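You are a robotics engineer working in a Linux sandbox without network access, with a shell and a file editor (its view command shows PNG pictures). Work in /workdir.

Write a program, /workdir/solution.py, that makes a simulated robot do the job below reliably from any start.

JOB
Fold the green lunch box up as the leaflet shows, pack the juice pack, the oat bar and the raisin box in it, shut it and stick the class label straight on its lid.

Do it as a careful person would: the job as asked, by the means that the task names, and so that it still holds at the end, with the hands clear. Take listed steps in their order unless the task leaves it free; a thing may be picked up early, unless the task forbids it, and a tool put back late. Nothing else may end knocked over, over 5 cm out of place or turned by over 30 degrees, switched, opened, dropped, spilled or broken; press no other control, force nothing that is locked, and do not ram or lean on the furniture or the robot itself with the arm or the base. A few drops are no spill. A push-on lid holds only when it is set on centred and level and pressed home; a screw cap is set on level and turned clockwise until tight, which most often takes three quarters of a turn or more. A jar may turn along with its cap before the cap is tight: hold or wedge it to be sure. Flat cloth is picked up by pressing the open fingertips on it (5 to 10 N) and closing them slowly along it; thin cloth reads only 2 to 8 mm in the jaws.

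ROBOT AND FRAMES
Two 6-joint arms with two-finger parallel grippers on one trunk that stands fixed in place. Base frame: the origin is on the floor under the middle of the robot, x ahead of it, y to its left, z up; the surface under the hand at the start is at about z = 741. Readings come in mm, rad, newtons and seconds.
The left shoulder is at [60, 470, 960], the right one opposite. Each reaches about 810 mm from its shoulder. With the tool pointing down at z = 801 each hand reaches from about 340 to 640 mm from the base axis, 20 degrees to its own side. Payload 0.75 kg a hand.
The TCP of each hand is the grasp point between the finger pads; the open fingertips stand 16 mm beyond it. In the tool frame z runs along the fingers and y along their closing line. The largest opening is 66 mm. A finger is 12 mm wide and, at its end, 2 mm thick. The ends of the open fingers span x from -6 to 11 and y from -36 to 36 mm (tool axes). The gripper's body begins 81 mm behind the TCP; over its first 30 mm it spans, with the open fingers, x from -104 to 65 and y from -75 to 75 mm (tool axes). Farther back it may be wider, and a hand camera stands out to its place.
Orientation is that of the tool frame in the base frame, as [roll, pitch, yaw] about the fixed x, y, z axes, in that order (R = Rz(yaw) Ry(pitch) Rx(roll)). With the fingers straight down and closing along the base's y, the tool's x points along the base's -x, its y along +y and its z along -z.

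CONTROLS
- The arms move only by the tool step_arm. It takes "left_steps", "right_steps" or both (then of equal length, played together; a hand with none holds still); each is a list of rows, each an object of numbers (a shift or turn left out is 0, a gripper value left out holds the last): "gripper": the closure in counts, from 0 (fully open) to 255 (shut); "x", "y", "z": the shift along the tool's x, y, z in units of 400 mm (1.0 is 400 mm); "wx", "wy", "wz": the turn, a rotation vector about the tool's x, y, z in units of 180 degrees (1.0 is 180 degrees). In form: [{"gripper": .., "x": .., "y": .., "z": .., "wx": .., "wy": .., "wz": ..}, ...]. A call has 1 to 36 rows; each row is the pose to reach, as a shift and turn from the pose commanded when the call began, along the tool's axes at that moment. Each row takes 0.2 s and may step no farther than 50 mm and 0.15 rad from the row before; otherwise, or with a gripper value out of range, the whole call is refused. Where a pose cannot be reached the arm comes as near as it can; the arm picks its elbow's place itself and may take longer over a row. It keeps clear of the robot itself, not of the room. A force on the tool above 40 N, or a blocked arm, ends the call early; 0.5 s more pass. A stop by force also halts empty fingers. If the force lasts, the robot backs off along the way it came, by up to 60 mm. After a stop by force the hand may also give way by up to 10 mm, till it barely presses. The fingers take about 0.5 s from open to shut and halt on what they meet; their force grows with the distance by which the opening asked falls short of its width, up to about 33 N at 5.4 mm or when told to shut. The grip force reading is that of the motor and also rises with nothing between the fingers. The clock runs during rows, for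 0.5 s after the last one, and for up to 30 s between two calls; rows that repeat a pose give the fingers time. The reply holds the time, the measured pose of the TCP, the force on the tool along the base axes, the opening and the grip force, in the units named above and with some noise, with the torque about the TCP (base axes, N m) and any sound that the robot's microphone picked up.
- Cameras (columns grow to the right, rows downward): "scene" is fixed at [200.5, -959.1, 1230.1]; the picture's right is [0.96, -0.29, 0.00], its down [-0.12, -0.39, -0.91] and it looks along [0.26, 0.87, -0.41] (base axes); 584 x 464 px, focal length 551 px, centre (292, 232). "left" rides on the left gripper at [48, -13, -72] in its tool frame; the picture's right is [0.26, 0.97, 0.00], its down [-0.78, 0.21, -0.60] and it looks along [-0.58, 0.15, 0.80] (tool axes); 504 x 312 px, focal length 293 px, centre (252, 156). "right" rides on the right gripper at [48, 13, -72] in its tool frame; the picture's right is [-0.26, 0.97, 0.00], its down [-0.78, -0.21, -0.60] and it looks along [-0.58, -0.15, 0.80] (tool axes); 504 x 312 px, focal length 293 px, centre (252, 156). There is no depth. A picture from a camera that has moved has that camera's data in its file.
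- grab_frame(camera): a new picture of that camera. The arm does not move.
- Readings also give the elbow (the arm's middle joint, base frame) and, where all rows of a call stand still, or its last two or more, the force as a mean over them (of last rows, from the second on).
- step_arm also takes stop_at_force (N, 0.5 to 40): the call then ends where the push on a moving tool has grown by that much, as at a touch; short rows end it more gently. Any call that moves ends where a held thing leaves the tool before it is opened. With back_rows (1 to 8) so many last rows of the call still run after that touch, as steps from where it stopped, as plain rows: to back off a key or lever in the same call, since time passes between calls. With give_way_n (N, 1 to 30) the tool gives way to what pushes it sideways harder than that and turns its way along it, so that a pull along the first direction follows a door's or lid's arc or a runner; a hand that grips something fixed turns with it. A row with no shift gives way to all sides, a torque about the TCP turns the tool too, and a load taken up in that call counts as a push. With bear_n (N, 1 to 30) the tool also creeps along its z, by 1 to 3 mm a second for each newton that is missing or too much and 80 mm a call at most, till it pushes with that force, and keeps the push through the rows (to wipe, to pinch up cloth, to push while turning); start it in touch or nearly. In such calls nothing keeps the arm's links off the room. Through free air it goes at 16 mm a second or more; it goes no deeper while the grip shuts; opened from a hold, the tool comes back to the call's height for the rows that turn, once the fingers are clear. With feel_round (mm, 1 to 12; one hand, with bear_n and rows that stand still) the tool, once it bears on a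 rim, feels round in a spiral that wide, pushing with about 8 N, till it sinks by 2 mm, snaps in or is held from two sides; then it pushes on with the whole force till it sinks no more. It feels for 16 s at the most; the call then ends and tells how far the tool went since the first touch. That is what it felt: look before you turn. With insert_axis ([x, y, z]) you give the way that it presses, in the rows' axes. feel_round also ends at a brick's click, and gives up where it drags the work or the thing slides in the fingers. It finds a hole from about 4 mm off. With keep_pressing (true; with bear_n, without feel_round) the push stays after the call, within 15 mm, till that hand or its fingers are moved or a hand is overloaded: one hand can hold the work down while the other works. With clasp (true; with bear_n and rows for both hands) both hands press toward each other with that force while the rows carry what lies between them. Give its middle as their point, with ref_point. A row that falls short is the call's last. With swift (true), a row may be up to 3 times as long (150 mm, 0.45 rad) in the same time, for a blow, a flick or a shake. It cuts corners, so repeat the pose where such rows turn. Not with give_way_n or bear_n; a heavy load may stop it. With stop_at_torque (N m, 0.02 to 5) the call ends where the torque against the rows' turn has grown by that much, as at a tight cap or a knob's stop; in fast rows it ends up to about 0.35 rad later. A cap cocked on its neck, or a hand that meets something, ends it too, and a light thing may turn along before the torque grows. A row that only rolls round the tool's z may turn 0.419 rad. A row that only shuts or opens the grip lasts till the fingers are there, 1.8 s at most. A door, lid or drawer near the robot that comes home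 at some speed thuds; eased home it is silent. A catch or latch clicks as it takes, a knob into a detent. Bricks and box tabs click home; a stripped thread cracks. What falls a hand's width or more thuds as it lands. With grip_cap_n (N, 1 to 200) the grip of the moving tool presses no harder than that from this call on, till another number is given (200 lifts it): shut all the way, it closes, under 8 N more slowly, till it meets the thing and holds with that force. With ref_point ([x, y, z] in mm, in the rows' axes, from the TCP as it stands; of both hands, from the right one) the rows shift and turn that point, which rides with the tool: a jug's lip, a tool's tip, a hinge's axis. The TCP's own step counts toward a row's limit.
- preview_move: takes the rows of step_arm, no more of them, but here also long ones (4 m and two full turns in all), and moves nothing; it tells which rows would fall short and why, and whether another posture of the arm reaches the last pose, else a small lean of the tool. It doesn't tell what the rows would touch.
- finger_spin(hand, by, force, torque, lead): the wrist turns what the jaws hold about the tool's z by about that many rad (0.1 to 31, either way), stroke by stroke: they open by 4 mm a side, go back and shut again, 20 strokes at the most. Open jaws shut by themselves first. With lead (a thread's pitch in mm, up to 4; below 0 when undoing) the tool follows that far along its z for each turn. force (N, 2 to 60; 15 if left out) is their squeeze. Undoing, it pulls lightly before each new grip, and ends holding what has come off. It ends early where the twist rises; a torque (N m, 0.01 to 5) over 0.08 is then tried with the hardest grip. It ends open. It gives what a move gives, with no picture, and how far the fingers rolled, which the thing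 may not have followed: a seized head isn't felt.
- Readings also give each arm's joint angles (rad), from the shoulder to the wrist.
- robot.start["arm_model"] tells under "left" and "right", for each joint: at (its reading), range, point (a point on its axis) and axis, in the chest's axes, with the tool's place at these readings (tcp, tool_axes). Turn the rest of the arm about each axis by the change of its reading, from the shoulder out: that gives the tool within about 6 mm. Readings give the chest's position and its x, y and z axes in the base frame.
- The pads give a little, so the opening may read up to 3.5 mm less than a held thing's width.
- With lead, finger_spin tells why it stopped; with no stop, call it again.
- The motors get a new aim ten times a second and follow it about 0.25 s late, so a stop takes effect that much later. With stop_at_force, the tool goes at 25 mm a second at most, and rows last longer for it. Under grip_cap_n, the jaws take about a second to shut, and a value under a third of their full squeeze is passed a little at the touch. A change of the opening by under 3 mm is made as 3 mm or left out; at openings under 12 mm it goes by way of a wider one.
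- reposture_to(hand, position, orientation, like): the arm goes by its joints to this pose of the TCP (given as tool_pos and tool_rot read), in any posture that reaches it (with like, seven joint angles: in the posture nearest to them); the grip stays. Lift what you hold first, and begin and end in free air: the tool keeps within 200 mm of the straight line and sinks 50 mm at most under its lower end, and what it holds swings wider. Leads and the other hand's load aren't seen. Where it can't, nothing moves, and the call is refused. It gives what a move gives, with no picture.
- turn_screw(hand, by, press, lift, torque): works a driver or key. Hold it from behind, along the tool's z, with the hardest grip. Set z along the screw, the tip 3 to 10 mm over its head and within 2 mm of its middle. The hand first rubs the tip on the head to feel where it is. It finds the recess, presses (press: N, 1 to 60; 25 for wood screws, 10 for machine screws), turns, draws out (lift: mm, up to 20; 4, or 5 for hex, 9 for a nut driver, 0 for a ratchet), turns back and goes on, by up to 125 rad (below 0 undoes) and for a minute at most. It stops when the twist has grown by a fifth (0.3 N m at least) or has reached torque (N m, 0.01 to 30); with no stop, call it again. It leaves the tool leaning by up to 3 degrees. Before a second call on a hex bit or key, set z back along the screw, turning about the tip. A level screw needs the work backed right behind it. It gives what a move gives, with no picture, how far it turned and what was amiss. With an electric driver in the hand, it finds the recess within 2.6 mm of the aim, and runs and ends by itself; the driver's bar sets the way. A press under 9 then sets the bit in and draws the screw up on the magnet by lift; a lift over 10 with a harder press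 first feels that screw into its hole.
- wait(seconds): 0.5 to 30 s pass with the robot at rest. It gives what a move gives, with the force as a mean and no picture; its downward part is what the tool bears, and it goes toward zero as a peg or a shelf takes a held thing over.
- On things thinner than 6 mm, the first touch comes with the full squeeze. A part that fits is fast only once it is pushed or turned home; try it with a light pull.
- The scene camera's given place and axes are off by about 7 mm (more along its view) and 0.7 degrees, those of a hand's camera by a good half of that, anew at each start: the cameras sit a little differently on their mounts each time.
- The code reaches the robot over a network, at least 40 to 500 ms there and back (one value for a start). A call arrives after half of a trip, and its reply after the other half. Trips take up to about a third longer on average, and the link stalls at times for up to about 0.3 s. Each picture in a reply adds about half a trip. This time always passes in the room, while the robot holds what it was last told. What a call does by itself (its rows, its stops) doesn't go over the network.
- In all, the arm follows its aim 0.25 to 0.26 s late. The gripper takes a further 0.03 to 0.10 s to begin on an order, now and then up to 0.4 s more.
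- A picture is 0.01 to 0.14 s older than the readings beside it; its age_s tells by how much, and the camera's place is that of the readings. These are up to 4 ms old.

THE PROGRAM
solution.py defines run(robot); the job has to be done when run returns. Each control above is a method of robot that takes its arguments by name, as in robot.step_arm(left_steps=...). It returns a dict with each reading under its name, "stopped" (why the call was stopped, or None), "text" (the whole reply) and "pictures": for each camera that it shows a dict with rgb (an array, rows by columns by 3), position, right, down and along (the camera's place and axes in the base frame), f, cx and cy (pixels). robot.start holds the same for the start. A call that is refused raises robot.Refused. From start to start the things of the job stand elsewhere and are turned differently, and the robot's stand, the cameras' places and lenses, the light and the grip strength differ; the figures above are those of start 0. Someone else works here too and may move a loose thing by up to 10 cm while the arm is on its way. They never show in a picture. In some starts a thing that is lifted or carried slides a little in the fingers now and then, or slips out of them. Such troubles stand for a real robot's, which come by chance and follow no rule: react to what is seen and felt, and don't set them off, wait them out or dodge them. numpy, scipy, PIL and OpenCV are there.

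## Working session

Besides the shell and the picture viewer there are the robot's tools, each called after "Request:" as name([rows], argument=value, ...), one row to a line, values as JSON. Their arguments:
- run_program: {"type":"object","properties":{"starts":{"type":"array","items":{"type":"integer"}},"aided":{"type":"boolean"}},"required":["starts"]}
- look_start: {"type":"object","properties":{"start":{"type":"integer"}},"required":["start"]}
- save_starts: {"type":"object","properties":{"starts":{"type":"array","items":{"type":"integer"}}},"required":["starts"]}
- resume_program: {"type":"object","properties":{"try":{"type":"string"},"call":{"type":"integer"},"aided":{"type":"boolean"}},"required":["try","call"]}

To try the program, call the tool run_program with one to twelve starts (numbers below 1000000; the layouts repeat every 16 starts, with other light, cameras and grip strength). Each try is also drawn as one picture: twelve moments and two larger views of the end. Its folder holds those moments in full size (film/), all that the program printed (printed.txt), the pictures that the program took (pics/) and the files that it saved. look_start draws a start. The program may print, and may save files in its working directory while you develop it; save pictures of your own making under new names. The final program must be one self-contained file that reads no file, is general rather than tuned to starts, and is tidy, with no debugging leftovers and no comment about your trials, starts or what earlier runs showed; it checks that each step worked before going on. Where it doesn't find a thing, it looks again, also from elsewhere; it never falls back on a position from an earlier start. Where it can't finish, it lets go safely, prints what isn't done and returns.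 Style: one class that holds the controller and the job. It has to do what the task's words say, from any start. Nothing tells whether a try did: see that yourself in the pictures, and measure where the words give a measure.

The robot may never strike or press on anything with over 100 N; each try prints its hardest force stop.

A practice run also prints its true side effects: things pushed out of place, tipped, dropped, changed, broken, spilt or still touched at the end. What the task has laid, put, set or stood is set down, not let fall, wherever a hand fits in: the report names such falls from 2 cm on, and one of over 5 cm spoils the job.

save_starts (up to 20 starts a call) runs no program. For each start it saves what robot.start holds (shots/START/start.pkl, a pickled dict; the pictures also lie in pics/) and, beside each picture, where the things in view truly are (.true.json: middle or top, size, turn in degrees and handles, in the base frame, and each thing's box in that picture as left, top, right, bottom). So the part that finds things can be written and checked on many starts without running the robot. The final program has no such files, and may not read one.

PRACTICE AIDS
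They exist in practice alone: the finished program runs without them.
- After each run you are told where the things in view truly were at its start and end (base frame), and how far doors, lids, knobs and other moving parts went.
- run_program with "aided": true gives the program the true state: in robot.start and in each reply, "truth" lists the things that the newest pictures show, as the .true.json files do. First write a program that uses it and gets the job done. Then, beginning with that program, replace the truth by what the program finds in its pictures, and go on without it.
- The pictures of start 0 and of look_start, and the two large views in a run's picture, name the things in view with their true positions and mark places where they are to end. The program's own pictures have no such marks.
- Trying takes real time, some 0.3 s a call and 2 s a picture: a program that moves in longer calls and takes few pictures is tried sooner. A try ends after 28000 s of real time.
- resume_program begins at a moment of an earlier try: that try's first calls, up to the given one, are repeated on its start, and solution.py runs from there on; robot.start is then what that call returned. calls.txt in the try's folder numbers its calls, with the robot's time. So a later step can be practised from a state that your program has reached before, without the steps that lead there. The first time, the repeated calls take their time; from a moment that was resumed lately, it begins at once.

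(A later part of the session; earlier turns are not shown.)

Request:
resume_program(try="036_start12", call=52, aided=true)

```text
start 12: the program ran to its end; ended at 208 s after 40 calls; force stops 1, the hardest at 40 N; side effects: lunch box front is still touched; picture: runs/039_start12/film.png
truly, at the start (base frame, mm): green lunch box middle [413.0, 209.0, 737.0], turned -55.0 degrees; juice pack middle [436.0, -248.0, 750.0], turned -49.0 degrees; green lunch box inside top [416.0, 212.0, 738.0], turned -55.0 degrees; oat bar middle [576.0, -106.0, 744.0], turned 146.0 degrees; raisin box middle [448.0, -85.0, 744.0], turned 93.0 degrees; class label middle [435.0, 546.0, 811.0], turned -91.0 degrees; green lunch box left back ear middle [410.0, 353.0, 737.0], turned to 0.0 degrees (shut 90.0, open 0.0); green lunch box back wall middle [480.0, 257.0, 737.0], turned to -0.0 degrees (shut 90.0, open 0.0); green lunch box left outer wall middle [339.0, 313.0, 737.0], turned to -0.0 degrees (shut 90.0, open 0.0); green lunch box left wall top middle [320.0, 340.0, 737.0], turned to 0.0 degrees (shut 90.0, open 0.0); green lunch box left lid wing middle [484.0, 393.0, 737.0], turned to 0.0 degrees (shut 90.0, open 0.0); green lunch box lid middle [547.0, 305.0, 737.0], turned to -0.0 degrees (shut 90.0, open 0.0); green lunch box right front ear middle [415.0, 65.0, 737.0], turned to -0.0 degrees (shut 90.0, open 0.0); green lunch box left inner wall middle [302.0, 365.0, 737.0], turned to 0.0 degrees (shut 90.0, open 0.0); green lunch box left front ear middle [277.0, 259.0, 737.0], turned to -0.0 degrees (shut 90.0, open 0.0); green lunch box front wall middle [345.0, 161.0, 737.0], turned to 0.0 degrees (shut 90.0, open 0.0)
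truly, at the end (base frame, mm): green lunch box middle [438.0, 217.0, 737.0], turned -54.0 degrees; juice pack middle [436.0, -248.0, 750.0], turned -49.0 degrees; green lunch box inside top [442.0, 220.0, 738.0], turned -54.0 degrees; oat bar middle [576.0, -106.0, 744.0], turned 146.0 degrees; raisin box middle [448.0, -85.0, 744.0], turned 93.0 degrees; green lunch box front wall middle [414.0, 200.0, 752.0], turned to 148.1 degrees (shut 90.0, open 0.0); green lunch box left front ear middle [341.0, 290.0, 761.0], turned to -29.7 degrees (shut 90.0, open 0.0); green lunch box left outer wall middle [364.0, 321.0, 737.0], turned to 0.0 degrees (shut 90.0, open 0.0); green lunch box back wall middle [506.0, 266.0, 737.0], turned to 0.0 degrees (shut 90.0, open 0.0); green lunch box right front ear middle [476.0, 102.0, 761.0], turned to -29.7 degrees (shut 90.0, open 0.0); green lunch box left inner wall middle [327.0, 373.0, 737.0], turned to -0.0 degrees (shut 90.0, open 0.0); green lunch box right outer wall middle [513.0, 114.0, 737.0], turned to 0.0 degrees (shut 90.0, open 0.0); green lunch box lid middle [572.0, 313.0, 737.0], turned to 0.0 degrees (shut 90.0, open 0.0); green lunch box right back ear middle [574.0, 169.0, 737.0], turned to 0.4 degrees (shut 90.0, open 0.0); green lunch box left lid wing middle [509.0, 402.0, 737.0], turned to 0.6 degrees (shut 90.0, open 0.0); green lunch box right wall top middle [532.0, 88.0, 737.0], turned to 0.0 degrees (shut 90.0, open 0.0)
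truly, parts that move: green lunch box left back ear turns from 90 (shut) to 0 (open) degrees: 0 at the start, 0 to 0.8 on the way, 0.8 at the end; green lunch box back wall turns from 90 (shut) to 0 (open) degrees: -0 at the start, -0.1 to 3 on the way, 0 at the end; green lunch box left outer wall turns from 90 (shut) to 0 (open) degrees: -0 at the start, -0 to 0.4 on the way, 0 at the end; green lunch box left wall top turns from 90 (shut) to 0 (open) degrees: 0 at the start, 0 to 0 on the way, 0 at the end; green lunch box left lid wing turns from 90 (shut) to 0 (open) degrees: 0 at the start, 0 to 0.6 on the way, 0.6 at the end; green lunch box lid turns from 90 (shut) to 0 (open) degrees: -0 at the start, -0 to 0.5 on the way, 0 at the end; green lunch box right front ear turns from 90 (shut) to 0 (open) degrees: -0 at the start, -30.1 to 0.3 on the way, -29.7 at the end; green lunch box left inner wall turns from 90 (shut) to 0 (open) degrees: 0 at the start, 0 to 0 on the way, -0 at the end
```

```bash
cd /workdir && dev/o.sh
```

```text
# 039_start12
begin 54 wall_legs ['front'] left left 172 1
grip w2.0 box [-1.  3.] 0 fr=77 lfe=-1 rfe=-1 [-1. -1.  2.]
peak w2.2 box [2. 7.] 0 fr=136 lfe=-2 rfe=-2 [-8.  3.  4.]
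rest w50.2 box [0. 2.] 0 fr=76 lfe=-1 rfe=-1 [-2.  2.  1.]
peak w2.2 box [1. 6.] 0 fr=136 lfe=-2 rfe=-2 [-6.  2.  4.]
rest w50.2 box [-1.  3.] 0 fr=75 lfe=-1 rfe=-1 [-1.  1.  2.]
osc w2.2 box [2. 6.] 0 fr=136 lfe=-2 rfe=-2 [-7.  2.  4.]
rest w50.2 box [1. 3.] 0 fr=76 lfe=-1 rfe=-1 [ 1. -1.  2.]
wait w2.5 box [4. 7.] 0 fr=138 lfe=-4 rfe=-4 [-4.  1.  4.]
rest w50.2 box [5. 1.] 0 fr=76 lfe=-1 rfe=-1 [ 2. -1.  1.]
154 w11.8 box [ 7. 13.] 0 fr=136 lfe=-2 rfe=-2 [ 6. -2.  2.]
172 w23.5 box [ 9. 16.] 0 fr=141 lfe=-9 rfe=-9 [-1.  0. 14.]
178 w23.8 box [10. 16.] 0 fr=144 lfe=-15 rfe=-15 [-2.  1. 20.]
push8 w24.0 box [10. 16.] 0 fr=148 lfe=-24 rfe=-24 [-7.  4. 38.]
  ! 92 stopped in row 3 (left hand): the force on the tool passed its limit at 40 N (the readings are from after the 
test:1230 go:1219 move:1167 move:323 drive:298 Setback('stopped in row 3 (left hand): the force on the tool passed its limit at 40 N (the readings are from after the stop); the commanded pose is now the measured one')
== MARK end 92 t 207.8 cpu 2
```

```bash
cd /workdir && cat dev/ed.py dev/mock.py && tail -22 runs/038_start12/out.txt | cut -c1-200
```

```text
import re,glob
def F(n): return glob.glob(f'/workdir/dev/src/{n}*.py')[0]
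def sub(n,a,b):
    s=open(F(n)).read(); assert s.count(a)==1,(s.count(a),a); open(F(n),'w').write(s.replace(a,b))
def put(n,text):
    "replace (or append) whole methods"
    for m in re.split(r'(?m)(?<!@staticmethod\n)^(?=    (?:@staticmethod|def ))',text.strip('\n')+'\n'):
        if not m.strip(): continue
        name=re.search(r'def (\w+)',m).group(1); m=m.rstrip('\n')+'\n\n'
        for f in sorted(glob.glob('/workdir/dev/src/*.py')):
            s=open(f).read(); k=find(name,s)
            if k: open(f,'w').write(s[:k.start()]+m+s[k.end():]); break
        else: open(F(n),'a').write(m)
def find(name,s): return re.search(r'(?ms)^(    @staticmethod\n)?    def %s\(.*?(?=^    (?:@|def |# ----)|^\S|\Z)'%name,s)
def drop(*names):
    for name in names:
        for f in glob.glob('/workdir/dev/src/*.py'):
            s=open(f).read(); k=find(name,s)
            if k: open(f,'w').write(s[:k.start()]+s[k.end():])
if __name__=='__main__':
    import sys
    for name in sys.argv[1:]:
        for f in glob.glob('/workdir/dev/src/*.py'):
            k=find(name,open(f).read())
            if k: print(k.group(0),end='')
# mock.py start... : runs solution.py's test on a kinematic stand-in (no physics, predictions are believed)
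import sys,os,pickle,glob,json,time
os.makedirs('/tmp/mock',exist_ok=True); os.chdir('/tmp/mock')
def one(i):
    G={}; exec(compile(open('/workdir/solution.py').read(),'/workdir/solution.py','exec'),G); globals().update({k:v for k,v in G.items() if k not in('print','__builtins__')})
    J=G['LunchBoxJob']; T={}
    for f in glob.glob(f'/workdir/shots/{i%16}/pics/*.true.json'):
        for t in json.load(open(f))['things']: T[t['name']]=t
    class R:
        class Refused(Exception): pass
        def __init__(s):
            s.start=pickle.load(open(f'/workdir/shots/{i%16}/start.pkl','rb')); s.start['truth']=list(T.values()); s.L=dict(s.start,text='t:',truth=[]); j=J(s); s.cmd=j.command; s.q=j.aim; s.pics=0
        def put(s,h):
            P=s.cmd[h]; s.L=dict(s.L,**{h+'_tool_pos':list(P[:3,3]),h+'_tool_rot':list(Rotation.from_matrix(P[:3,:3]).as_euler('xyz')),h+'_joint angles':np.insert(s.q[h]*JOINT_SIGN[h],2,0)}); return s.L
        def goto(s,h,P,near):
            s.cmd[h]=P; s.q[h]=min((J.inverse(h,[P],b)[0] for b in(1,-1)),key=lambda q:norm(q-near))
        def reposture_to(s,hand,position,orientation,like):
            P=shift(position);P[:3,:3]=Rotation.from_euler('xyz',orientation).as_matrix(); s.goto(hand,P,np.delete(like,2)*JOINT_SIGN[hand]); return s.put(hand)
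        def step_arm(s,**k):
            for h in HANDS:
                B=s.cmd[h]
                for r in k.get(h+'_steps',[]):
                    P=B@shift(400*vec(r['x'],r['y'],r['z']))@turn(180*vec(r['wx'],r['wy'],r['wz']))
                    if max(norm(P[:3,3]-s.cmd[h][:3,3])/50,norm(turn_between(P,s.cmd[h]))/8.59)>1+2*k.get('swift',0): raise s.Refused('row too long')
                    s.goto(h,P,s.q[h]); s.L['t']=round(s.L['t']+.2,1); s.L[h+'_gripper_width']=max(s.min_w,66*(1-r['gripper']/255))
                s.put(h)
            return s.L
        min_w=2.2
        def wait(s,**k): return s.L
        def grab_frame(s,camera): s.pics+=1; return dict(pictures=s.start['pictures'])
    def observe(s,views,*a,**k):
        s.quality=(1,1)
        if not hasattr(s,'got') and not G['CKPT']: b=T['green lunch box']; s.state[:3]=vec(*b['centre'])-1.5*Z; s.state[YAW]=b['yaw']; s.got=1
        return True
    J.observe=observe; prep=J.prepare; cache={}
    J.prepare=lambda s,c,p: cache.get(c) or cache.setdefault(c,prep(s,c,p))
    r=R(); G['MOCK']=r
    if G['CKPT']:
        d=pickle.loads(zlib.decompress(base64.b85decode(G['CKPT']))); r.cmd=d['command']; r.q=d['aim']
        for h in HANDS: r.put(h)
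        r.start=dict(r.L)
    t=time.time(); G['run'](r); o=open('out.txt').read().split('\n')
    print('START',i,'cpu',round(time.time()-t),'pics',r.pics); print('\n'.join(l for l in o if os.environ.get('V') or not l.startswith(('obs','  mv'))))
for i in sys.argv[1:]: one(int(i))
begin 155 heel_legs ['right'] left wall 50 -1 20
obs5 162 sl ok 94/106 mv 1 -0 ro:0 | d[-2.1 -2.8 -0.6] 0.0 t0 li=-1 lo=9 rbe=-1
   now fr=66 ba=63 lfe=66 lbe=64 lo=9 lw=-10
== MARK h2 163 t 344.4 cpu 5
obs6 165 l ok 40/41 mv 1 -0  | d[-1.2 -1.9 -0.6] 0.4 t0 li=-1 rbe=-1
begin 165 slide_legs [] left ('front', (35, -112.7), -65, np.float64(65.54608366987594)) 1
obs7 171 sl ok 96/106 mv 2 0  | d[-2.9 -0.5 -0.6] -0.0 t0 li=-1
slid [ 0.  0. 30.] to [401.7 105.5 243. ] {'handle': ('front', (35, -112.7), -65, np.float64(65.54608366987594)), 'flip': 1}
obs8 173 l ok 48/51 mv 1 0  | d[-3.7  0.4 -0.6] -0.0 t0 li=-1 lo=9 lw=-10
begin 173 side_legs ['left'] left -1 14 -6 150
== MARK ready 173 t 370.8 cpu 7
grip w1.8 box [-3. -3.] 1 fr=65 ba=62 lfe=66 lbe=64 lo=24 lt=6 li=6
curl w1.8 box [29.  1.] 3 fr=65 ba=61 lfe=70 lbe=67 lo=53 lt=76 li=17
slack w26.5 box [101.   9.] 0 fr=65 ba=61 lfe=70 lbe=64 lo=29 lt=40 li=6
swap w62.5 box [97.  1.] 0 fr=65 ba=61 lfe=69 lbe=64 lo=26 lt=38 li=6
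push w57.5 box [97.  1.] 0 fr=65 ba=61 lfe=69 lbe=64 lo=26 lt=38 li=6
push w52.5 box [97.  1.] 0 fr=65 ba=61 lfe=69 lbe=64 lo=26 lt=37 li=6
push w45.0 box [95.  1.] 0 fr=65 ba=61 lfe=69 lbe=64 lo=16 lt=35 li=5
push w34.0 box [88. -1.] 0 fr=65 ba=61 lfe=69 lbe=64 lo=9 lt=36 li=6
squeeze w1.8 box [63. -0.] 0 fr=65 ba=61 lfe=69 lbe=64 lo=0 lt=72 li=16
leave w36.0 box [67. -1.] 0 fr=65 ba=61 lfe=69 lbe=64 lo=16 lt=39 li=6
== MARK end 202 t 406.3 cpu 8
```

```bash
cd /workdir && python - <<'E'
import sys; sys.path.insert(0,'dev')
from ed import *
put('60','''
    def crease_legs(self, side, peak, **place):
        """Takes a side wall so deep that the fingers span its two upper creases, and bends the lowest one alone."""
        at = self.across(f'{side} outer', **place)
        angle = self.angle(f'{side} outer')
        lean = max(angle + 3, 28)
        rest = self.spring_back(peak) + 2

        def under(depth, gap):
            return at(polar(123, angle) - polar(depth, lean) - polar(gap, lean + 90), lean, OPEN, OUTER)

        def holding(angle, opening=0, radius=45):
            return at(polar(radius, angle), angle, opening)

        return dict(enter=[under(-45, 8), under(-8, 14), under(78, np.clip(angle - 15, 5, 14))],
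                    grip=[holding(lean + 7, 6), holding(lean + 7)],
                    lead=[holding(a) for a, in through([lean + 7], [peak], [peak], [rest])],
                    leave=[holding(rest, 14), holding(rest, 36), holding(rest, 36, 135), holding(rest, OPEN, 175)])
''')
E
cat > /tmp/t.py <<'E'
def st(j,tag,side='left',cam=True):
    j.snap('scene')
    if cam: j.snap(j.hand)
    T=j.robot.truth; b=T['green lunch box']
    print(tag,j.robot.n,'w%.1f'%j.width(),'box',apply(inv(j.footing()),vec(*b['centre']))[:2].round(),round(wrap(b['yaw']-j.state[YAW])),b['tilt'],*['%s=%.0f'%(abbr(n),T[TN[n]]['now']) for n in TN if n in('front','back') or side in n and 'wing' not in n],(np.array(j.reply[j.hand+'_contact_force'])@j.footing()[:3,:3]).round())
def crease(j,side,V):
    mk=partial(j.crease_legs,side); mv=j.carried_by(side+' outer')
    if MOCK: j.why(mk,V,mv)
    L=j.begin(mk,V,mv)
    j.move(L['enter'],stride=12); st(j,'enter',side); j.move(L['grip'],stride=8,dwell=2); st(j,'grip',side)
    k=int(np.argmax([apply(inv(j.footing()),p[:3,3])[0]*-SIDES[side] for p,_ in L['lead']]))
    for a,b in ((0,k-4),(k-4,k-2),(k-2,k+1),(k+1,99)): j.move(L['lead'][a:b]); st(j,'lead',side)
    j.move(L['leave']); j.state=j.bent({side+' outer':j.spring_back(j.variant['peak'])}); j.review([([side+' outer'],10,80)],slide=12); j.angles()
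E
cat /tmp/t.py - > /tmp/a.py <<'E'
def test(j):
    j.cheat=True
    crease(j,'left',choices(peak=(118,),flip=(1,-1),pitch=(0,-14),along=(-6,)))
E
python dev/build.py 038 h1 < /tmp/a.py && python dev/mock.py 12 | grep -v "^lead\|^enter\|^grip"
```

```text
resume 038_start12 145
START 12 cpu 1 pics 16
118 1 -14 -6 {'table': 0}
118 -1 -14 -6 {'table': 0}
    -180     -90      0        90   now r 478 yaw -68
260 ........+######+.....+######+.......
310 ........+######++...+#######+.......
360 .........######++...+######+........
410 ..........######+...+######.........
460 ..........+#####+...+#####+.........
510 ...........#####+...+#####..........
560 ...........+###++...+++++...........
begin 147 crease_legs ['left'] left 118 -1 0 -6
   now fr=66 ba=64 lfe=68 lbe=64 lo=20 lw=-10
== MARK end 169 t 16.4 cpu 1
```

```bash
cd /workdir && python - <<'E'
import sys; sys.path.insert(0,'dev')
from ed import *
put('60','''
    def side_legs(self, side, flip, pitch, y, curl=168):
        """Curls a side wall up by its edge, changes over to one fingertip on its back and pushes it down inside."""
        names = [f'{side} {part}' for part in ('outer', 'top', 'inner')]
        x, inner = SIDES[side], names[-1]
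        keys = through((*map(self.angle, names), 0), (88, 17, 15, 0), (85, curl - 105, 20, 0), (85, 60, 25, 25), (85, 60, 35, 100))
        legs = self.grip_legs(inner, (221 * x, y), 90 - x * (90 + pitch), flip,
                              [self.pose_of(inner, dict(zip(names, key))) for key in keys], keys[:, 3], depth=16)
        at = self.across(names[0], -x * y, flip, x * pitch, self.footing())

        def pushing(angles, lean, opening=None):
            pose = inv(self.footing()) @ self.pose_of(inner, dict(zip(names, angles)))
            spot = apply(pose, vec(207 * x, 0, 0)) - self.panels[names[0]].pivot
            return at(vec(x * spot[0], spot[2]), lean, opening or min(58 * cos(angles[0]) + 7 - x * spot[0], OPEN), INNER)

        del legs['leave']
        legs['swap'] = [pushing((85, 60, 35), 78, 5), pushing((85, 60, 37), 104, 5), pushing((85, 60, 40), 104, 62)]
        legs['push'] = [pushing((88, 62, 50), 96), pushing((90, 65, 60), 90), pushing((90, 70, 70), 90), pushing((90, 78, 78), 90)]
        legs['squeeze'] = [at(vec(-3.4, 15), 90, 0)]
        legs['leave'] = [at(vec(-3.4, height), 90, 36) for height in (15, 110)]
        return legs
''')
E
cat >> /tmp/t.py <<'E'
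def roll(j,side,V):
    mk=partial(j.side_legs,side); mv=j.carried_by(side+' outer')
    if MOCK: j.why(mk,V,mv)
    L=j.begin(mk,V,mv); j.mark('ready')
    j.move(L['enter'],stride=12); j.move(L['grip'],stride=8,dwell=2); st(j,'grip',side)
    k=sum(w==0 for _,w in L['lead'])
    for tag,way,o in [('curl',L['lead'][:k],{}),('slack',L['lead'][k:k+5],dict(swing=4)),('slack',L['lead'][k+5:],{}),('swap',L['swap'],dict(stride=10))]+[('push',[w],dict(stride=6)) for w in L['push']]+[('squeeze',L['squeeze'],dict(stride=8,dwell=3)),('leave',L['leave'],{})]:
        j.move(way,**o); st(j,tag,side)
E
cat /tmp/t.py - > /tmp/a.py <<'E'
def test(j):
    j.cheat=True
    crease(j,'left',choices(peak=(115,),flip=(1,-1),pitch=(0,),along=(-6,))); j.mark('creased')
    roll(j,'left',choices(flip=(-1,1),pitch=(0,14),y=(-6,),curl=(160,152)))
E
python dev/build.py 038 h1 < /tmp/a.py && python dev/mock.py 12 | grep -v " box \["
```

```text
resume 038_start12 145
START 12 cpu 1 pics 39
    -180     -90      0        90   now r 478 yaw -68
260 ........+######+.....+######+.......
310 ........+######++...+#######+.......
360 .........######++...+######+........
410 ..........######+...+######.........
460 ..........+#####+...+#####+.........
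510 ...........#####+...+#####..........
560 ...........+####+...###+#...........
begin 147 crease_legs ['left'] left 115 -1 0 -6
   now fr=66 ba=64 lfe=68 lbe=64 lo=20 lw=-10
== MARK creased 169 t 16.2 cpu 1
    -180     -90      0        90   now r 478 yaw -68
260 #+.+++########++...+################
310 .+.+###########+...+#############++.
360 .....##########+.++############+....
410 .....++########+..++++########......
460 .......#######+.......++####........
510 ........#####+...........++.........
560 .........##+........................
begin 171 side_legs ['left'] left -1 0 -6 152
== MARK ready 171 t 16.4 cpu 2
== MARK end 205 t 33.6 cpu 2
```

Request:
resume_program(try="038_start12", call=145, aided=true)

```text
start 12: the program ran to its end; ended at 368 s after 60 calls; force stops 0; side effects: none; picture: runs/040_start12/film.png
truly, at the start (base frame, mm): green lunch box middle [413.0, 209.0, 737.0], turned -55.0 degrees; juice pack middle [436.0, -248.0, 750.0], turned -49.0 degrees; green lunch box inside top [416.0, 212.0, 738.0], turned -55.0 degrees; oat bar middle [576.0, -106.0, 744.0], turned 146.0 degrees; raisin box middle [448.0, -85.0, 744.0], turned 93.0 degrees; class label middle [435.0, 546.0, 811.0], turned -91.0 degrees; green lunch box left back ear middle [410.0, 353.0, 737.0], turned to 0.0 degrees (shut 90.0, open 0.0); green lunch box back wall middle [480.0, 257.0, 737.0], turned to -0.0 degrees (shut 90.0, open 0.0); green lunch box left outer wall middle [339.0, 313.0, 737.0], turned to -0.0 degrees (shut 90.0, open 0.0); green lunch box left wall top middle [320.0, 340.0, 737.0], turned to 0.0 degrees (shut 90.0, open 0.0); green lunch box left lid wing middle [484.0, 393.0, 737.0], turned to 0.0 degrees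 (shut 90.0, open 0.0); green lunch box lid middle [547.0, 305.0, 737.0], turned to -0.0 degrees (shut 90.0, open 0.0); green lunch box right front ear middle [415.0, 65.0, 737.0], turned to -0.0 degrees (shut 90.0, open 0.0); green lunch box left inner wall middle [302.0, 365.0, 737.0], turned to 0.0 degrees (shut 90.0, open 0.0); green lunch box left front ear middle [277.0, 259.0, 737.0], turned to -0.0 degrees (shut 90.0, open 0.0); green lunch box front wall middle [345.0, 161.0, 737.0], turned to 0.0 degrees (shut 90.0, open 0.0)
truly, at the end (base frame, mm): green lunch box middle [367.0, 115.0, 737.0], turned -116.0 degrees; juice pack middle [436.0, -248.0, 750.0], turned -49.0 degrees; green lunch box inside top [371.0, 113.0, 738.0], turned -116.0 degrees; oat bar middle [576.0, -106.0, 744.0], turned 146.0 degrees; raisin box middle [448.0, -86.0, 744.0], turned 96.0 degrees; green lunch box left inner wall middle [416.0, 216.0, 813.0], turned to 66.5 degrees (shut 90.0, open 0.0); green lunch box left wall top middle [424.0, 233.0, 789.0], turned to 8.0 degrees (shut 90.0, open 0.0); green lunch box left back ear middle [454.0, 184.0, 772.0], turned to 77.2 degrees (shut 90.0, open 0.0); green lunch box left outer wall middle [417.0, 217.0, 762.0], turned to 57.8 degrees (shut 90.0, open 0.0); green lunch box left front ear middle [369.0, 224.0, 772.0], turned to 81.4 degrees (shut 90.0, open 0.0); green lunch box left lid wing middle [517.0, 162.0, 830.0], turned to -9.9 degrees (shut 90.0, open 0.0); green lunch box lid middle [467.0, 66.0, 831.0], turned to -0.8 degrees (shut 90.0, open 0.0); green lunch box back wall middle [429.0, 85.0, 762.0], turned to 59.2 degrees (shut 90.0, open 0.0); green lunch box front wall middle [307.0, 144.0, 762.0], turned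 to 62.6 degrees (shut 90.0, open 0.0); green lunch box tuck flap middle [504.0, 49.0, 898.0], turned to 0.0 degrees (shut 90.0, open 0.0); green lunch box right lid wing middle [420.0, -31.0, 832.0], turned to 0.2 degrees (shut 90.0, open 0.0)
truly, parts that move: green lunch box left back ear turns from 90 (shut) to 0 (open) degrees: 0 at the start, 0 to 145.8 on the way, 77.2 at the end; green lunch box back wall turns from 90 (shut) to 0 (open) degrees: -0 at the start, -0 to 64.4 on the way, 59.2 at the end; green lunch box left outer wall turns from 90 (shut) to 0 (open) degrees: -0 at the start, -0 to 112.4 on the way, 57.8 at the end; green lunch box left wall top turns from 90 (shut) to 0 (open) degrees: 0 at the start, 0 to 19.8 on the way, 8 at the end; green lunch box left lid wing turns from 90 (shut) to 0 (open) degrees: 0 at the start, -9.9 to 0 on the way, -9.9 at the end; green lunch box lid turns from 90 (shut) to 0 (open) degrees: -0 at the start, -0.9 to -0 on the way, -0.8 at the end; green lunch box right front ear turns from 90 (shut) to 0 (open) degrees: -0 at the start, -1.2 to -0 on the way, -1.2 at the end; green lunch box left inner wall turns from 90 (shut) to 0 (open) degrees: 0 at the start, 0 to 112.6 on the way, 66.5 at the end
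```

```bash
cd /workdir && dev/o.sh
```

```text
# 040_start12
begin 147 crease_legs ['left'] left 115 -1 0 -6
enter 150 w65.5 box [-4.  0.] 1 0 fr=66 ba=64 lfe=68 lbe=64 lo=20 lt=1 li=0 [-1.  2.  2.]
grip 153 w1.8 box [-0.  1.] 1 0 fr=66 ba=64 lfe=68 lbe=64 lo=34 lt=1 li=1 [-3.  7. -1.]
lead 156 w2.0 box [-1.  4.] 1 0 fr=66 ba=61 lfe=87 lbe=87 lo=85 lt=1 li=1 [-1. -7.  6.]
lead 159 w2.0 box [-1.  4.] 1 0 fr=66 ba=61 lfe=105 lbe=103 lo=96 lt=1 li=1 [-2. -5.  7.]
lead 162 w2.0 box [-1.  4.] 1 0 fr=57 ba=55 lfe=152 lbe=146 lo=112 lt=1 li=1 [-3. -6.  9.]
lead 165 w2.0 box [-4.  2.] 0 0 fr=62 ba=53 lfe=81 lbe=77 lo=60 lt=1 li=1 [-0. -7.  8.]
   now fr=62 ba=53 lfe=81 lbe=77 lo=57 lw=-10
== MARK creased 169 t 327.3 cpu 2
begin 171 side_legs ['left'] left -1 0 -6 152
== MARK ready 171 t 330.6 cpu 3
grip 175 w1.8 box [-3.  2.] 1 0 fr=62 ba=53 lfe=81 lbe=77 lo=56 lt=1 li=1 [-2.  3.  3.]
curl 178 w1.8 box [-11.  -1.] 0 0 fr=62 ba=53 lfe=102 lbe=100 lo=96 lt=17 li=39 [-5. -9.  4.]
slack 181 w13.5 box [-10.  -0.] 0 0 fr=62 ba=54 lfe=107 lbe=103 lo=98 lt=18 li=48 [ 7.  9. -2.]
slack 184 w27.0 box [-9.  0.] 0 0 fr=62 ba=54 lfe=105 lbe=102 lo=97 lt=18 li=63 [2. 8. 0.]
swap 187 w61.8 box [-7.  0.] 0 0 fr=62 ba=54 lfe=88 lbe=87 lo=87 lt=16 li=83 [ 3.  7. -2.]
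push 190 w54.8 box [-8.  0.] 0 0 fr=62 ba=54 lfe=89 lbe=90 lo=89 lt=16 li=94 [0. 0. 5.]
push 193 w49.5 box [-8.  1.] 0 0 fr=62 ba=54 lfe=92 lbe=92 lo=91 lt=14 li=101 [-0. -1. 18.]
push 196 w46.5 box [-8.  2.] 0 0 fr=62 ba=55 lfe=91 lbe=91 lo=90 lt=13 li=106 [-1. -8. 26.]
push 199 w43.0 box [-8.  3.] 0 0 fr=62 ba=56 lfe=89 lbe=89 lo=89 lt=14 li=111 [ -0. -11.  34.]
squeeze 202 w39.0 box [-8.  3.] 0 0 fr=62 ba=58 lfe=89 lbe=89 lo=89 lt=20 li=113 [ 1. -9. 31.]
leave 205 w35.8 box [-9. -6.] 3 0 fr=63 ba=59 lfe=81 lbe=77 lo=58 lt=8 li=66 [ 1.  1. -5.]
== MARK end 205 t 367.2 cpu 4
```

```bash
cd /workdir && cat dev/mont.py; ls runs/040_start12/pics | grep png | tr '\n' ' '
```

```text
import sys
from PIL import Image, ImageDraw
# usage: mont.py out cols scale rot files...
out,cols,sc,rot=sys.argv[1],int(sys.argv[2]),float(sys.argv[3]),int(sys.argv[4])
ims=[]
for f in sys.argv[5:]:
    im=Image.open(f).convert('RGB').rotate(rot,expand=True)
    im=im.resize((int(im.width*sc),int(im.height*sc)),Image.LANCZOS)
    ImageDraw.Draw(im).text((2,2),f.split('/')[-1],fill=(255,255,0))
    ims.append(im)
w=max(i.width for i in ims);h=max(i.height for i in ims)
W=Image.new('RGB',(w*min(cols,len(ims)),h*((len(ims)+cols-1)//cols)))
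for k,i in enumerate(ims): W.paste(i,(w*(k%cols),h*(k//cols)))
W.save(out)
180_scene.png 182_left.png 184_scene.png 185_left.png 187_scene.png 188_left.png 190_scene.png 191_left.png 193_scene.png 194_left.png 196_scene.png 197_left.png 199_scene.png 200_left.png 202_scene.png 203_left.png 204_scene.png 206_left.png 209_scene.png 210_left.png 212_scene.png 213_left.png 215_scene.png 216_left.png 218_scene.png 219_left.png 221_scene.png 222_left.png 224_scene.png 225_left.png 227_scene.png 228_left.png 230_scene.png 231_left.png 233_scene.png 234_left.png 236_scene.png 237_left.png 239_scene.png 240_left.png 
```

```bash
cd /workdir/runs/040_start12/pics && python /workdir/dev/mont.py /tmp/m.png 2 1.2 0 197_left.png 222_left.png 237_left.png 239_scene.png
```

```text
(no output)
```

View /tmp/m.png

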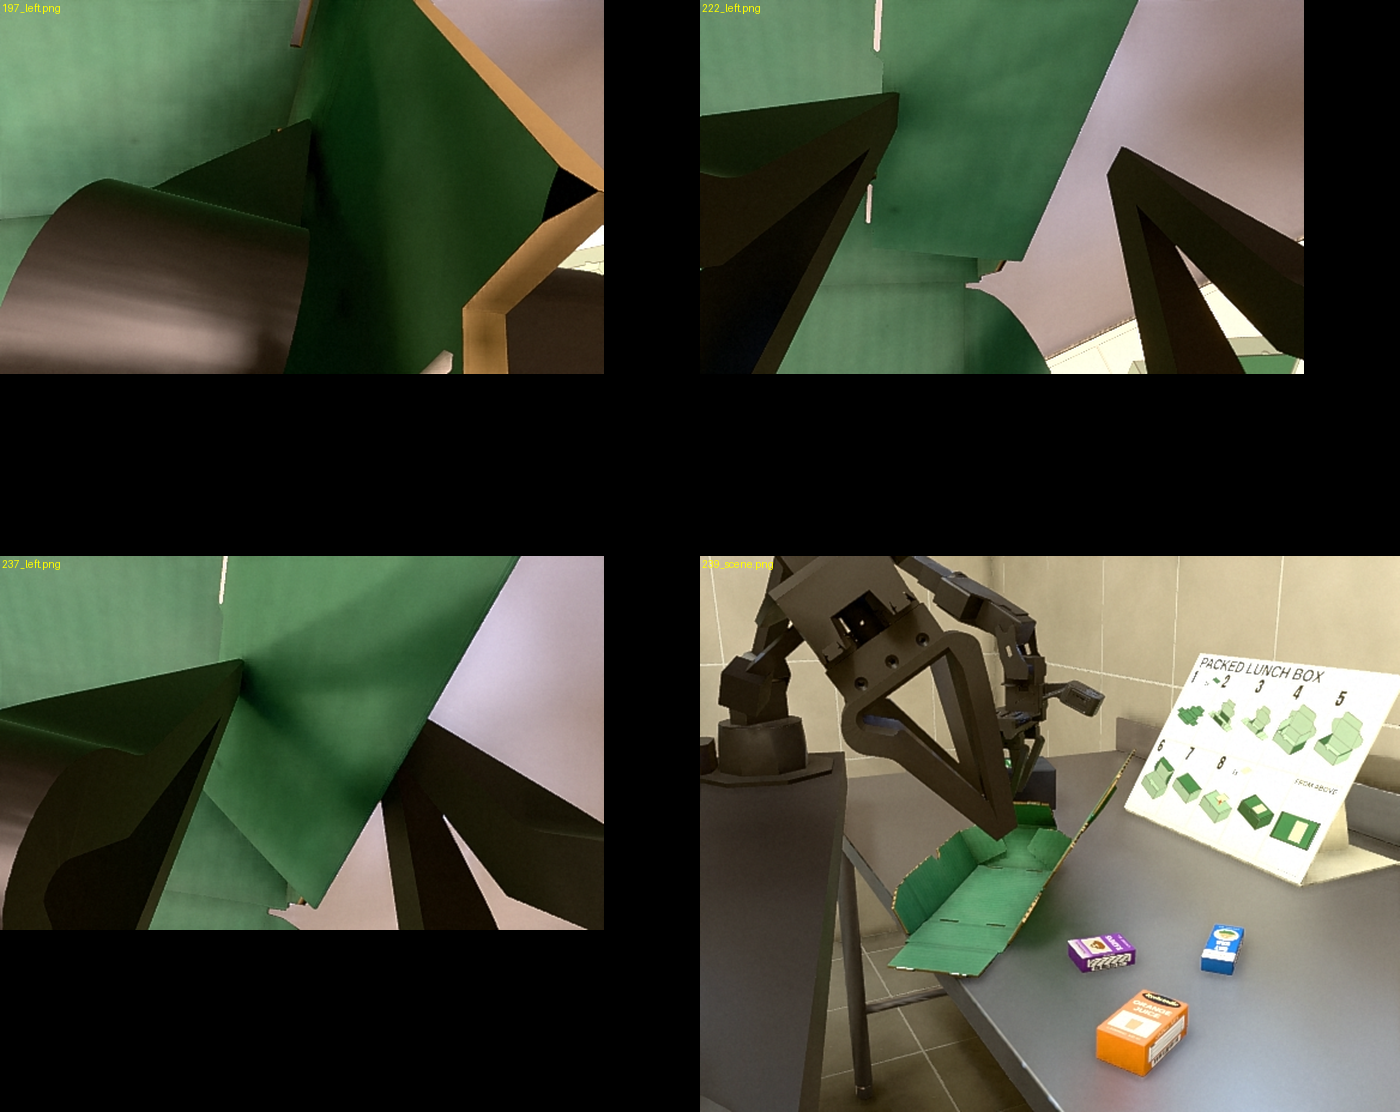

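```bash
cd /workdir && cat > /tmp/a.py <<'E'
def test(j):
    j.cheat=True
    L=j.begin(partial(j.wall_legs,'front'),choices(side=list(SIDES),peak=(172,),flip=(1,-1)),j.carried_by('front'))
    v=j.variant; x=SIDES[v['side']]
    def st(tag):
        j.snap('scene'); T=j.robot.truth; b=T['green lunch box']
        print(tag,'w%.1f'%j.width(),'box',apply(inv(j.footing()),vec(*b['centre']))[:2].round(),b['tilt'],*['%s=%.1f'%(abbr(n),T[TN[n]]['now']) for n in TN if 'front' in n and 'right' not in n])
        return T['front wall']['now']
    def legs(*keys):
        a,s=through(*keys).T
        return j.grip_legs('front',(35*x,-112.7),-90,v['flip'],[j.pose_of('front',{'front':k}) for k in a],s)
    def go(*keys,**o): j.move(legs(*[(k,0) for k in keys])['lead'],**o)
    def free(tag,a):
        p=legs((a,0),(a,0))['lead'][-1][0]
        j.move([(p,14)],stride=3.5); j.move([(p,60)],stride=8,dwell=1); r=st(tag)
        if tag=='REST': j.reply=j.robot.wait(seconds=30); st('later')
        j.move([(legs((r,0),(r,0))['lead'][-1][0],50)]); j.move([(legs((r,0),(r,0))['lead'][-1][0],0)],dwell=2); return r
    a=j.angle('front')
    j.move(L['enter'],stride=12); j.move(L['grip'],stride=8,dwell=2); st('grip')
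    for b,c in ((64,64),(93,80),(55,60),(93,80),(40,50),(93,76),(110,76),(148,84)):
        go(a,b); st('to'); go(b,c); a=free('REST' if b>140 else 'rest',c)
E
python dev/build.py 036 front < /tmp/a.py
```

```text
resume 036_start12 52
```

Request:
resume_program(try="036_start12", call=52, aided=true)

```text
start 12: the program ran to its end; ended at 234 s after 71 calls; force stops 0; side effects: lunch box front is still touched; picture: runs/041_start12/film.png
truly, at the start (base frame, mm): green lunch box middle [413.0, 209.0, 737.0], turned -55.0 degrees; juice pack middle [436.0, -248.0, 750.0], turned -49.0 degrees; green lunch box inside top [416.0, 212.0, 738.0], turned -55.0 degrees; oat bar middle [576.0, -106.0, 744.0], turned 146.0 degrees; raisin box middle [448.0, -85.0, 744.0], turned 93.0 degrees; class label middle [435.0, 546.0, 811.0], turned -91.0 degrees; green lunch box left back ear middle [410.0, 353.0, 737.0], turned to 0.0 degrees (shut 90.0, open 0.0); green lunch box back wall middle [480.0, 257.0, 737.0], turned to -0.0 degrees (shut 90.0, open 0.0); green lunch box left outer wall middle [339.0, 313.0, 737.0], turned to -0.0 degrees (shut 90.0, open 0.0); green lunch box left wall top middle [320.0, 340.0, 737.0], turned to 0.0 degrees (shut 90.0, open 0.0); green lunch box left lid wing middle [484.0, 393.0, 737.0], turned to 0.0 degrees (shut 90.0, open 0.0); green lunch box lid middle [547.0, 305.0, 737.0], turned to -0.0 degrees (shut 90.0, open 0.0); green lunch box right front ear middle [415.0, 65.0, 737.0], turned to -0.0 degrees (shut 90.0, open 0.0); green lunch box left inner wall middle [302.0, 365.0, 737.0], turned to 0.0 degrees (shut 90.0, open 0.0); green lunch box left front ear middle [277.0, 259.0, 737.0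], turned to -0.0 degrees (shut 90.0, open 0.0); green lunch box front wall middle [345.0, 161.0, 737.0], turned to 0.0 degrees (shut 90.0, open 0.0)
truly, at the end (base frame, mm): green lunch box middle [425.0, 213.0, 737.0], turned -54.0 degrees; juice pack middle [436.0, -248.0, 750.0], turned -49.0 degrees; green lunch box inside top [429.0, 215.0, 738.0], turned -54.0 degrees; oat bar middle [576.0, -106.0, 744.0], turned 146.0 degrees; raisin box middle [448.0, -85.0, 744.0], turned 93.0 degrees; green lunch box front wall middle [378.0, 178.0, 765.0], turned to 79.2 degrees (shut 90.0, open 0.0); green lunch box left front ear middle [307.0, 273.0, 764.0], turned to -1.1 degrees (shut 90.0, open 0.0); green lunch box left outer wall middle [350.0, 316.0, 737.0], turned to 0.3 degrees (shut 90.0, open 0.0); green lunch box right front ear middle [447.0, 82.0, 764.0], turned to -1.1 degrees (shut 90.0, open 0.0); green lunch box back wall middle [493.0, 262.0, 737.0], turned to 0.0 degrees (shut 90.0, open 0.0); green lunch box left inner wall middle [312.0, 367.0, 737.0], turned to -0.0 degrees (shut 90.0, open 0.0); green lunch box left back ear middle [421.0, 357.0, 737.0], turned to 0.5 degrees (shut 90.0, open 0.0); green lunch box right outer wall middle [501.0, 110.0, 737.0], turned to -0.0 degrees (shut 90.0, open 0.0); green lunch box right wall top middle [520.0, 84.0, 737.0], turned to 0.0 degrees (shut 90.0, open 0.0); green lunch box right back ear middle [561.0, 165.0, 737.0], turned to 0.4 degrees (shut 90.0, open 0.0); green lunch box lid middle [558.0, 310.0, 737.0], turned to 0.1 degrees (shut 90.0, open 0.0)
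truly, parts that move: green lunch box left back ear turns from 90 (shut) to 0 (open) degrees: 0 at the start, 0 to 0.5 on the way, 0.5 at the end; green lunch box back wall turns from 90 (shut) to 0 (open) degrees: -0 at the start, -0.3 to 0.4 on the way, 0 at the end; green lunch box left outer wall turns from 90 (shut) to 0 (open) degrees: -0 at the start, -0 to 0.8 on the way, 0.3 at the end; green lunch box left wall top turns from 90 (shut) to 0 (open) degrees: 0 at the start, 0 to 0 on the way, 0 at the end; green lunch box left lid wing turns from 90 (shut) to 0 (open) degrees: 0 at the start, 0 to 0.4 on the way, 0.4 at the end; green lunch box lid turns from 90 (shut) to 0 (open) degrees: -0 at the start, -0 to 0.5 on the way, 0.1 at the end; green lunch box right front ear turns from 90 (shut) to 0 (open) degrees: -0 at the start, -6.1 to -0 on the way, -1.1 at the end; green lunch box left inner wall turns from 90 (shut) to 0 (open) degrees: 0 at the start, 0 to 0 on the way, -0 at the end
```

```bash
cd /workdir && dev/o.sh
```

```text
# 041_start12
begin 54 wall_legs ['front'] left left 172 1
grip w2.2 box [-1.  4.] 0 fr=77.3 lfe=-1.3
to w2.2 box [-0.  2.] 0 fr=64.0 lfe=-1.3
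rest w59.5 box [-0.  2.] 0 fr=64.0 lfe=-1.2
to w2.2 box [0. 5.] 0 fr=91.7 lfe=-1.2
rest w60.0 box [0. 3.] 0 fr=77.8 lfe=-1.2
to w2.2 box [0. 3.] 0 fr=54.3 lfe=-1.2
rest w60.5 box [2. 2.] 0 fr=61.3 lfe=-1.2
to w2.2 box [2. 4.] 0 fr=91.7 lfe=-1.2
rest w60.2 box [2. 2.] 0 fr=77.8 lfe=-1.2
to w2.2 box [3. 0.] 5 fr=45.5 lfe=-1.2
rest w60.0 box [ 4. -0.] 0 fr=61.3 lfe=-1.2
to w2.2 box [3. 4.] 0 fr=92.3 lfe=-1.2
rest w59.8 box [2. 2.] 0 fr=75.4 lfe=-1.2
to w2.2 box [3. 6.] 1 fr=108.5 lfe=-1.2
rest w60.5 box [2. 3.] 0 fr=74.8 lfe=-1.2
to w3.0 box [6. 6.] 0 fr=140.3 lfe=-6.1
REST w60.2 box [7. 4.] 0 fr=80.3 lfe=-1.1
later w60.2 box [7. 4.] 0 fr=80.3 lfe=-1.1
== MARK end 123 t 234.2 cpu 3
```

```bash
cd /workdir && grep -v "^obs" runs/036_start12/out.txt | cut -c1-170 | head -40
```

```text
begin 25 pinch_legs ['front'] left 50 2.4 40 0 1
begin 35 pinch_legs ['front'] left 50 2.0 40 0 1
begin 44 wall_legs ['front'] left right 172 1
   now fr=78
== MARK front 52 t 104.0 cpu 3
begin 54 pinch_legs ['left back ear'] left 50 2.4 78 0 1
begin 64 pinch_legs ['left back ear'] left 40 2.0 78 0 1
begin 74 pinch_legs ['left back ear'] left 40 2.8 78 0 1
   now fr=77 lbe=27
== MARK ear 82 t 145.5 cpu 6
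begin 84 slide_legs [] left ('front', (35, -112.7), -90, np.float64(77.4)) 1
  mv 85 err [0.5 1.2 1. ] F [ 2. -2.  4.] w 30/29.5 0 d[-3.   2.1 -0.3] 0.8 t0 lfe=-1 lbe=27 lo=0
  mv 86 err [-1.4  1.4 -2.2] F [-3.  1.  2.] w 0/2.2 33 d[-2.6  4.3 -0.3] 0.8 t0 lfe=-1 lbe=27 lo=0
  mv 87 err [ 0.7 -0.5 -0. ] F [10. -1. -4.] w 0/2.2 33 d[  4.1 -39.    0.7] -13.2 t1 lfe=-1 lbe=27 lo=0
  mv 88 err [-0.6 -0.9  0.6] F [ 0.  0. -6.] w 66/65.8 0 d[  4.1 -39.   -0.3] -13.2 t0 lfe=-1 lbe=27 lo=0
slid [-30. -30. -15.] to [402.4 176.3 291.6] {'handle': ('front', (35, -112.7), -90, np.float64(77.4)), 'flip': 1}
begin 92 slide_legs [] left ('front', (35, -112.7), -90, np.float64(74.43943365640737)) 1
  mv 93 err [-0.1  0.4  0.2] F [ 1. -0.  3.] w 30/30.0 0 d[-1.3  1.1 -0.3] 1.2 t0 fr=77 lbe=27 lo=0 rbe=0
  mv 94 err [-1.2  0.4 -1.1] F [-5. -1.  3.] w 0/2.2 32 d[-1.3  1.1 -0.3] 1.2 t0 lbe=27 lo=0 rbe=0
  mv 95 err [-0.   0.7 -0.1] F [ 8.  1. -5.] w 0/2.2 33 d[-11.2 -26.2   0.7] -13.8 t0 lbe=27 lo=0 rbe=0
  mv 96 err [ 1.2 -2.  -0.9] F [ 1. -0. -5.] w 66/66.0 0 d[-11.2 -26.2  -0.3] -13.8 t0 lbe=27 lo=0 rbe=0
slid [-30.   0. -15.] to [372.7 177.2 277. ] {'handle': ('front', (35, -112.7), -90, np.float64(74.43943365640737)), 'flip': 1}
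begin 101 wall_legs ['back'] left left 145 1 35
  mv 102 err [ 1.9 -0.1  1.6] F [ 2. 10. -6.] w 30/30.2 0 d[-4.1  2.1 -0.2] 0.7 t0 fr=74 lfe=-1
  mv 103 err [0.3 0.2 2.3] F [ 2. 11. -5.] w 0/2.0 33 d[-13.9 -19.8   1.8] -6.3 t2 fr=74 ba=7 lfe=-1 lbe=44
  mv 105 err [2.3 5.6 6.1] F [-0. -4. 10.] w 0/1.8 33 d[ 1.   2.4 10.8] -3.3 t5 ba=83 li=-5 lfe=-1 lbe=10 lo=3 lt=3 lw=-16
  mv 106 err [-0.7  0.5 -0.1] F [ 2. -0. -5.] w 66/65.8 0 d[ 0.9  1.5 -0.2] -1.3 t0 ba=70 lfe=-1 lbe=11 lw=-10
   now fr=74 ba=70 lbe=11 lw=-10
== MARK back 109 t 212.1 cpu 17
begin 111 ear_legs ['left front ear'] left 148 -5 1
   now fr=67 ba=68 lfe=72 lbe=11 lw=-10
== MARK lfe 119 t 238.4 cpu 18
begin 121 slide_legs [] left ('front', (35, -112.7), -90, np.float64(68.30348678673607)) 1
slid [  0. -60. -30.] to [376.5 103.  244.2] {'handle': ('front', (35, -112.7), -90, np.float64(68.30348678673607)), 'flip': 1}
begin 129 ear_legs ['left back ear'] left 130 45 -1
   now fr=66 ba=64 lfe=72 lbe=65 lw=-10
== MARK lbe 136 t 278.2 cpu 23
begin 138 pinch_legs ['left inner'] left 40 2.4 -15 0 -1
begin 147 pinch_legs ['left inner'] left 40 2.0 -15 0 -1
   now fr=76 ba=63 lfe=72 lbe=64 li=27 lw=-10
```

```bash
cd /workdir && cat >> /tmp/t.py <<'E'
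def setfront(j,a):
    V=choices(handle=[('front',(x,-112.7),-90+l,a) for l in (0,25,-25) for x in (35,-35)],flip=(1,-1))
    j.lead(j.begin(partial(j.slide_legs,[]),V,j.panels)); j.state=j.bent({'front':a}); j.review([(['front'],50,95)]); j.angles()
E
cat /tmp/t.py - > /tmp/a.py <<'E'
def test(j):
    j.cheat=True
    j.fold_ear('left front ear',choices(peak=(148,),lean=(10,25,-5),flip=(1,-1))); j.angles()
    j.lead(j.begin(partial(j.heel_legs,'left'),choices(by=('ear',),peak=(53,),flip=(1,-1)),j.panels)); j.state=j.bent({'left outer':20}); j.review([(['left outer'],0,45)],slide=12); j.angles()
    crease(j,'left',choices(peak=(94,),flip=(1,-1),pitch=(0,),along=(-6,))); j.mark('creased')
    setfront(j,80); j.mark('set')
    roll(j,'left',choices(flip=(-1,1),pitch=(0,),y=(-6,),curl=(160,152)))
E
python dev/build.py 036 front < /tmp/a.py && python dev/mock.py 12 | grep -v " box \[" | grep -v "^[0-9 -][0-9 ][0-9 ] "
```

```text
resume 036_start12 52
START 12 cpu 5 pics 57
begin 54 ear_legs ['left front ear'] left 148 -5 1
   now fr=78
begin 64 slide_legs [] left ('front', (35, -112.7), -90, np.float64(77.05936006207286)) 1
slid [  0. -30. -30.] to [418.8 186.3 275.6] {'handle': ('front', (35, -112.7), -90, np.float64(77.05936006207286)), 'flip': 1}
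begin 72 heel_legs ['left'] left ear 53 -1
   now fr=78
begin 81 slide_legs [] left ('front', (35, -112.7), -90, np.float64(77.05936006207286)) 1
slid [-54.   0.   0.] to [364.8 186.3 275.6] {'handle': ('front', (35, -112.7), -90, np.float64(77.05936006207286)), 'flip': 1}
begin 89 crease_legs ['left'] left 94 -1 0 -6
   now fr=78
== MARK creased 111 t 57.8 cpu 5
begin 113 slide_legs [] left ('front', (35, -112.7), -90, 80) 1
   now fr=78
== MARK set 120 t 66.2 cpu 5
begin 122 side_legs ['left'] left -1 0 -6 152
== MARK ready 122 t 70.4 cpu 6
== MARK end 156 t 88.4 cpu 6
```

Request:
resume_program(try="036_start12", call=52, aided=true)

```text
start 12: the program ran to its end; ended at 291 s after 112 calls; force stops 0; side effects: lunch box left side is still touched; lunch box left inner is still touched; picture: runs/042_start12/film.png
truly, at the start (base frame, mm): green lunch box middle [413.0, 209.0, 737.0], turned -55.0 degrees; juice pack middle [436.0, -248.0, 750.0], turned -49.0 degrees; green lunch box inside top [416.0, 212.0, 738.0], turned -55.0 degrees; oat bar middle [576.0, -106.0, 744.0], turned 146.0 degrees; raisin box middle [448.0, -85.0, 744.0], turned 93.0 degrees; class label middle [435.0, 546.0, 811.0], turned -91.0 degrees; green lunch box left back ear middle [410.0, 353.0, 737.0], turned to 0.0 degrees (shut 90.0, open 0.0); green lunch box back wall middle [480.0, 257.0, 737.0], turned to -0.0 degrees (shut 90.0, open 0.0); green lunch box left outer wall middle [339.0, 313.0, 737.0], turned to -0.0 degrees (shut 90.0, open 0.0); green lunch box left wall top middle [320.0, 340.0, 737.0], turned to 0.0 degrees (shut 90.0, open 0.0); green lunch box left lid wing middle [484.0, 393.0, 737.0], turned to 0.0 degrees (shut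 90.0, open 0.0); green lunch box lid middle [547.0, 305.0, 737.0], turned to -0.0 degrees (shut 90.0, open 0.0); green lunch box right front ear middle [415.0, 65.0, 737.0], turned to -0.0 degrees (shut 90.0, open 0.0); green lunch box left inner wall middle [302.0, 365.0, 737.0], turned to 0.0 degrees (shut 90.0, open 0.0); green lunch box left front ear middle [277.0, 259.0, 737.0], turned to -0.0 degrees (shut 90.0, open 0.0); green lunch box front wall middle [345.0, 161.0, 737.0], turned to 0.0 degrees (shut 90.0, open 0.0)
truly, at the end (base frame, mm): green lunch box middle [365.0, 204.0, 737.0], turned -85.0 degrees; juice pack middle [436.0, -248.0, 750.0], turned -49.0 degrees; green lunch box inside top [369.0, 204.0, 738.0], turned -85.0 degrees; oat bar middle [576.0, -106.0, 744.0], turned 146.0 degrees; raisin box middle [448.0, -85.0, 744.0], turned 93.0 degrees; class label middle [435.0, 546.0, 811.0], turned -91.0 degrees; green lunch box left inner wall middle [357.0, 283.0, 777.0], turned to 114.4 degrees (shut 90.0, open 0.0); green lunch box left outer wall middle [356.0, 302.0, 766.0], turned to 89.5 degrees (shut 90.0, open 0.0); green lunch box left wall top middle [356.0, 301.0, 798.0], turned to 31.3 degrees (shut 90.0, open 0.0); green lunch box left front ear middle [316.0, 295.0, 770.0], turned to 89.3 degrees (shut 90.0, open 0.0); green lunch box left back ear middle [435.0, 329.0, 743.0], turned to 15.1 degrees (shut 90.0, open 0.0); green lunch box front wall middle [302.0, 198.0, 764.0], turned to 72.5 degrees (shut 90.0, open 0.0); green lunch box back wall middle [447.0, 212.0, 737.0], turned to -0.0 degrees (shut 90.0, open 0.0); green lunch box left lid wing middle [519.0, 327.0, 737.0], turned to 1.3 degrees (shut 90.0, open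 0.0); green lunch box lid middle [528.0, 219.0, 737.0], turned to 0.0 degrees (shut 90.0, open 0.0); green lunch box right front ear middle [313.0, 80.0, 763.0], turned to -1.2 degrees (shut 90.0, open 0.0)
truly, parts that move: green lunch box left back ear turns from 90 (shut) to 0 (open) degrees: 0 at the start, 0 to 15.4 on the way, 15.1 at the end; green lunch box back wall turns from 90 (shut) to 0 (open) degrees: -0 at the start, -0.1 to 0.4 on the way, -0 at the end; green lunch box left outer wall turns from 90 (shut) to 0 (open) degrees: -0 at the start, -0 to 93.1 on the way, 89.5 at the end; green lunch box left wall top turns from 90 (shut) to 0 (open) degrees: 0 at the start, 0 to 31.3 on the way, 31.3 at the end; green lunch box left lid wing turns from 90 (shut) to 0 (open) degrees: 0 at the start, 0 to 1.4 on the way, 1.3 at the end; green lunch box lid turns from 90 (shut) to 0 (open) degrees: -0 at the start, -0 to 0.6 on the way, 0 at the end; green lunch box right front ear turns from 90 (shut) to 0 (open) degrees: -0 at the start, -1.2 to -0 on the way, -1.2 at the end; green lunch box left inner wall turns from 90 (shut) to 0 (open) degrees: 0 at the start, 0 to 114.5 on the way, 114.4 at the end
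```

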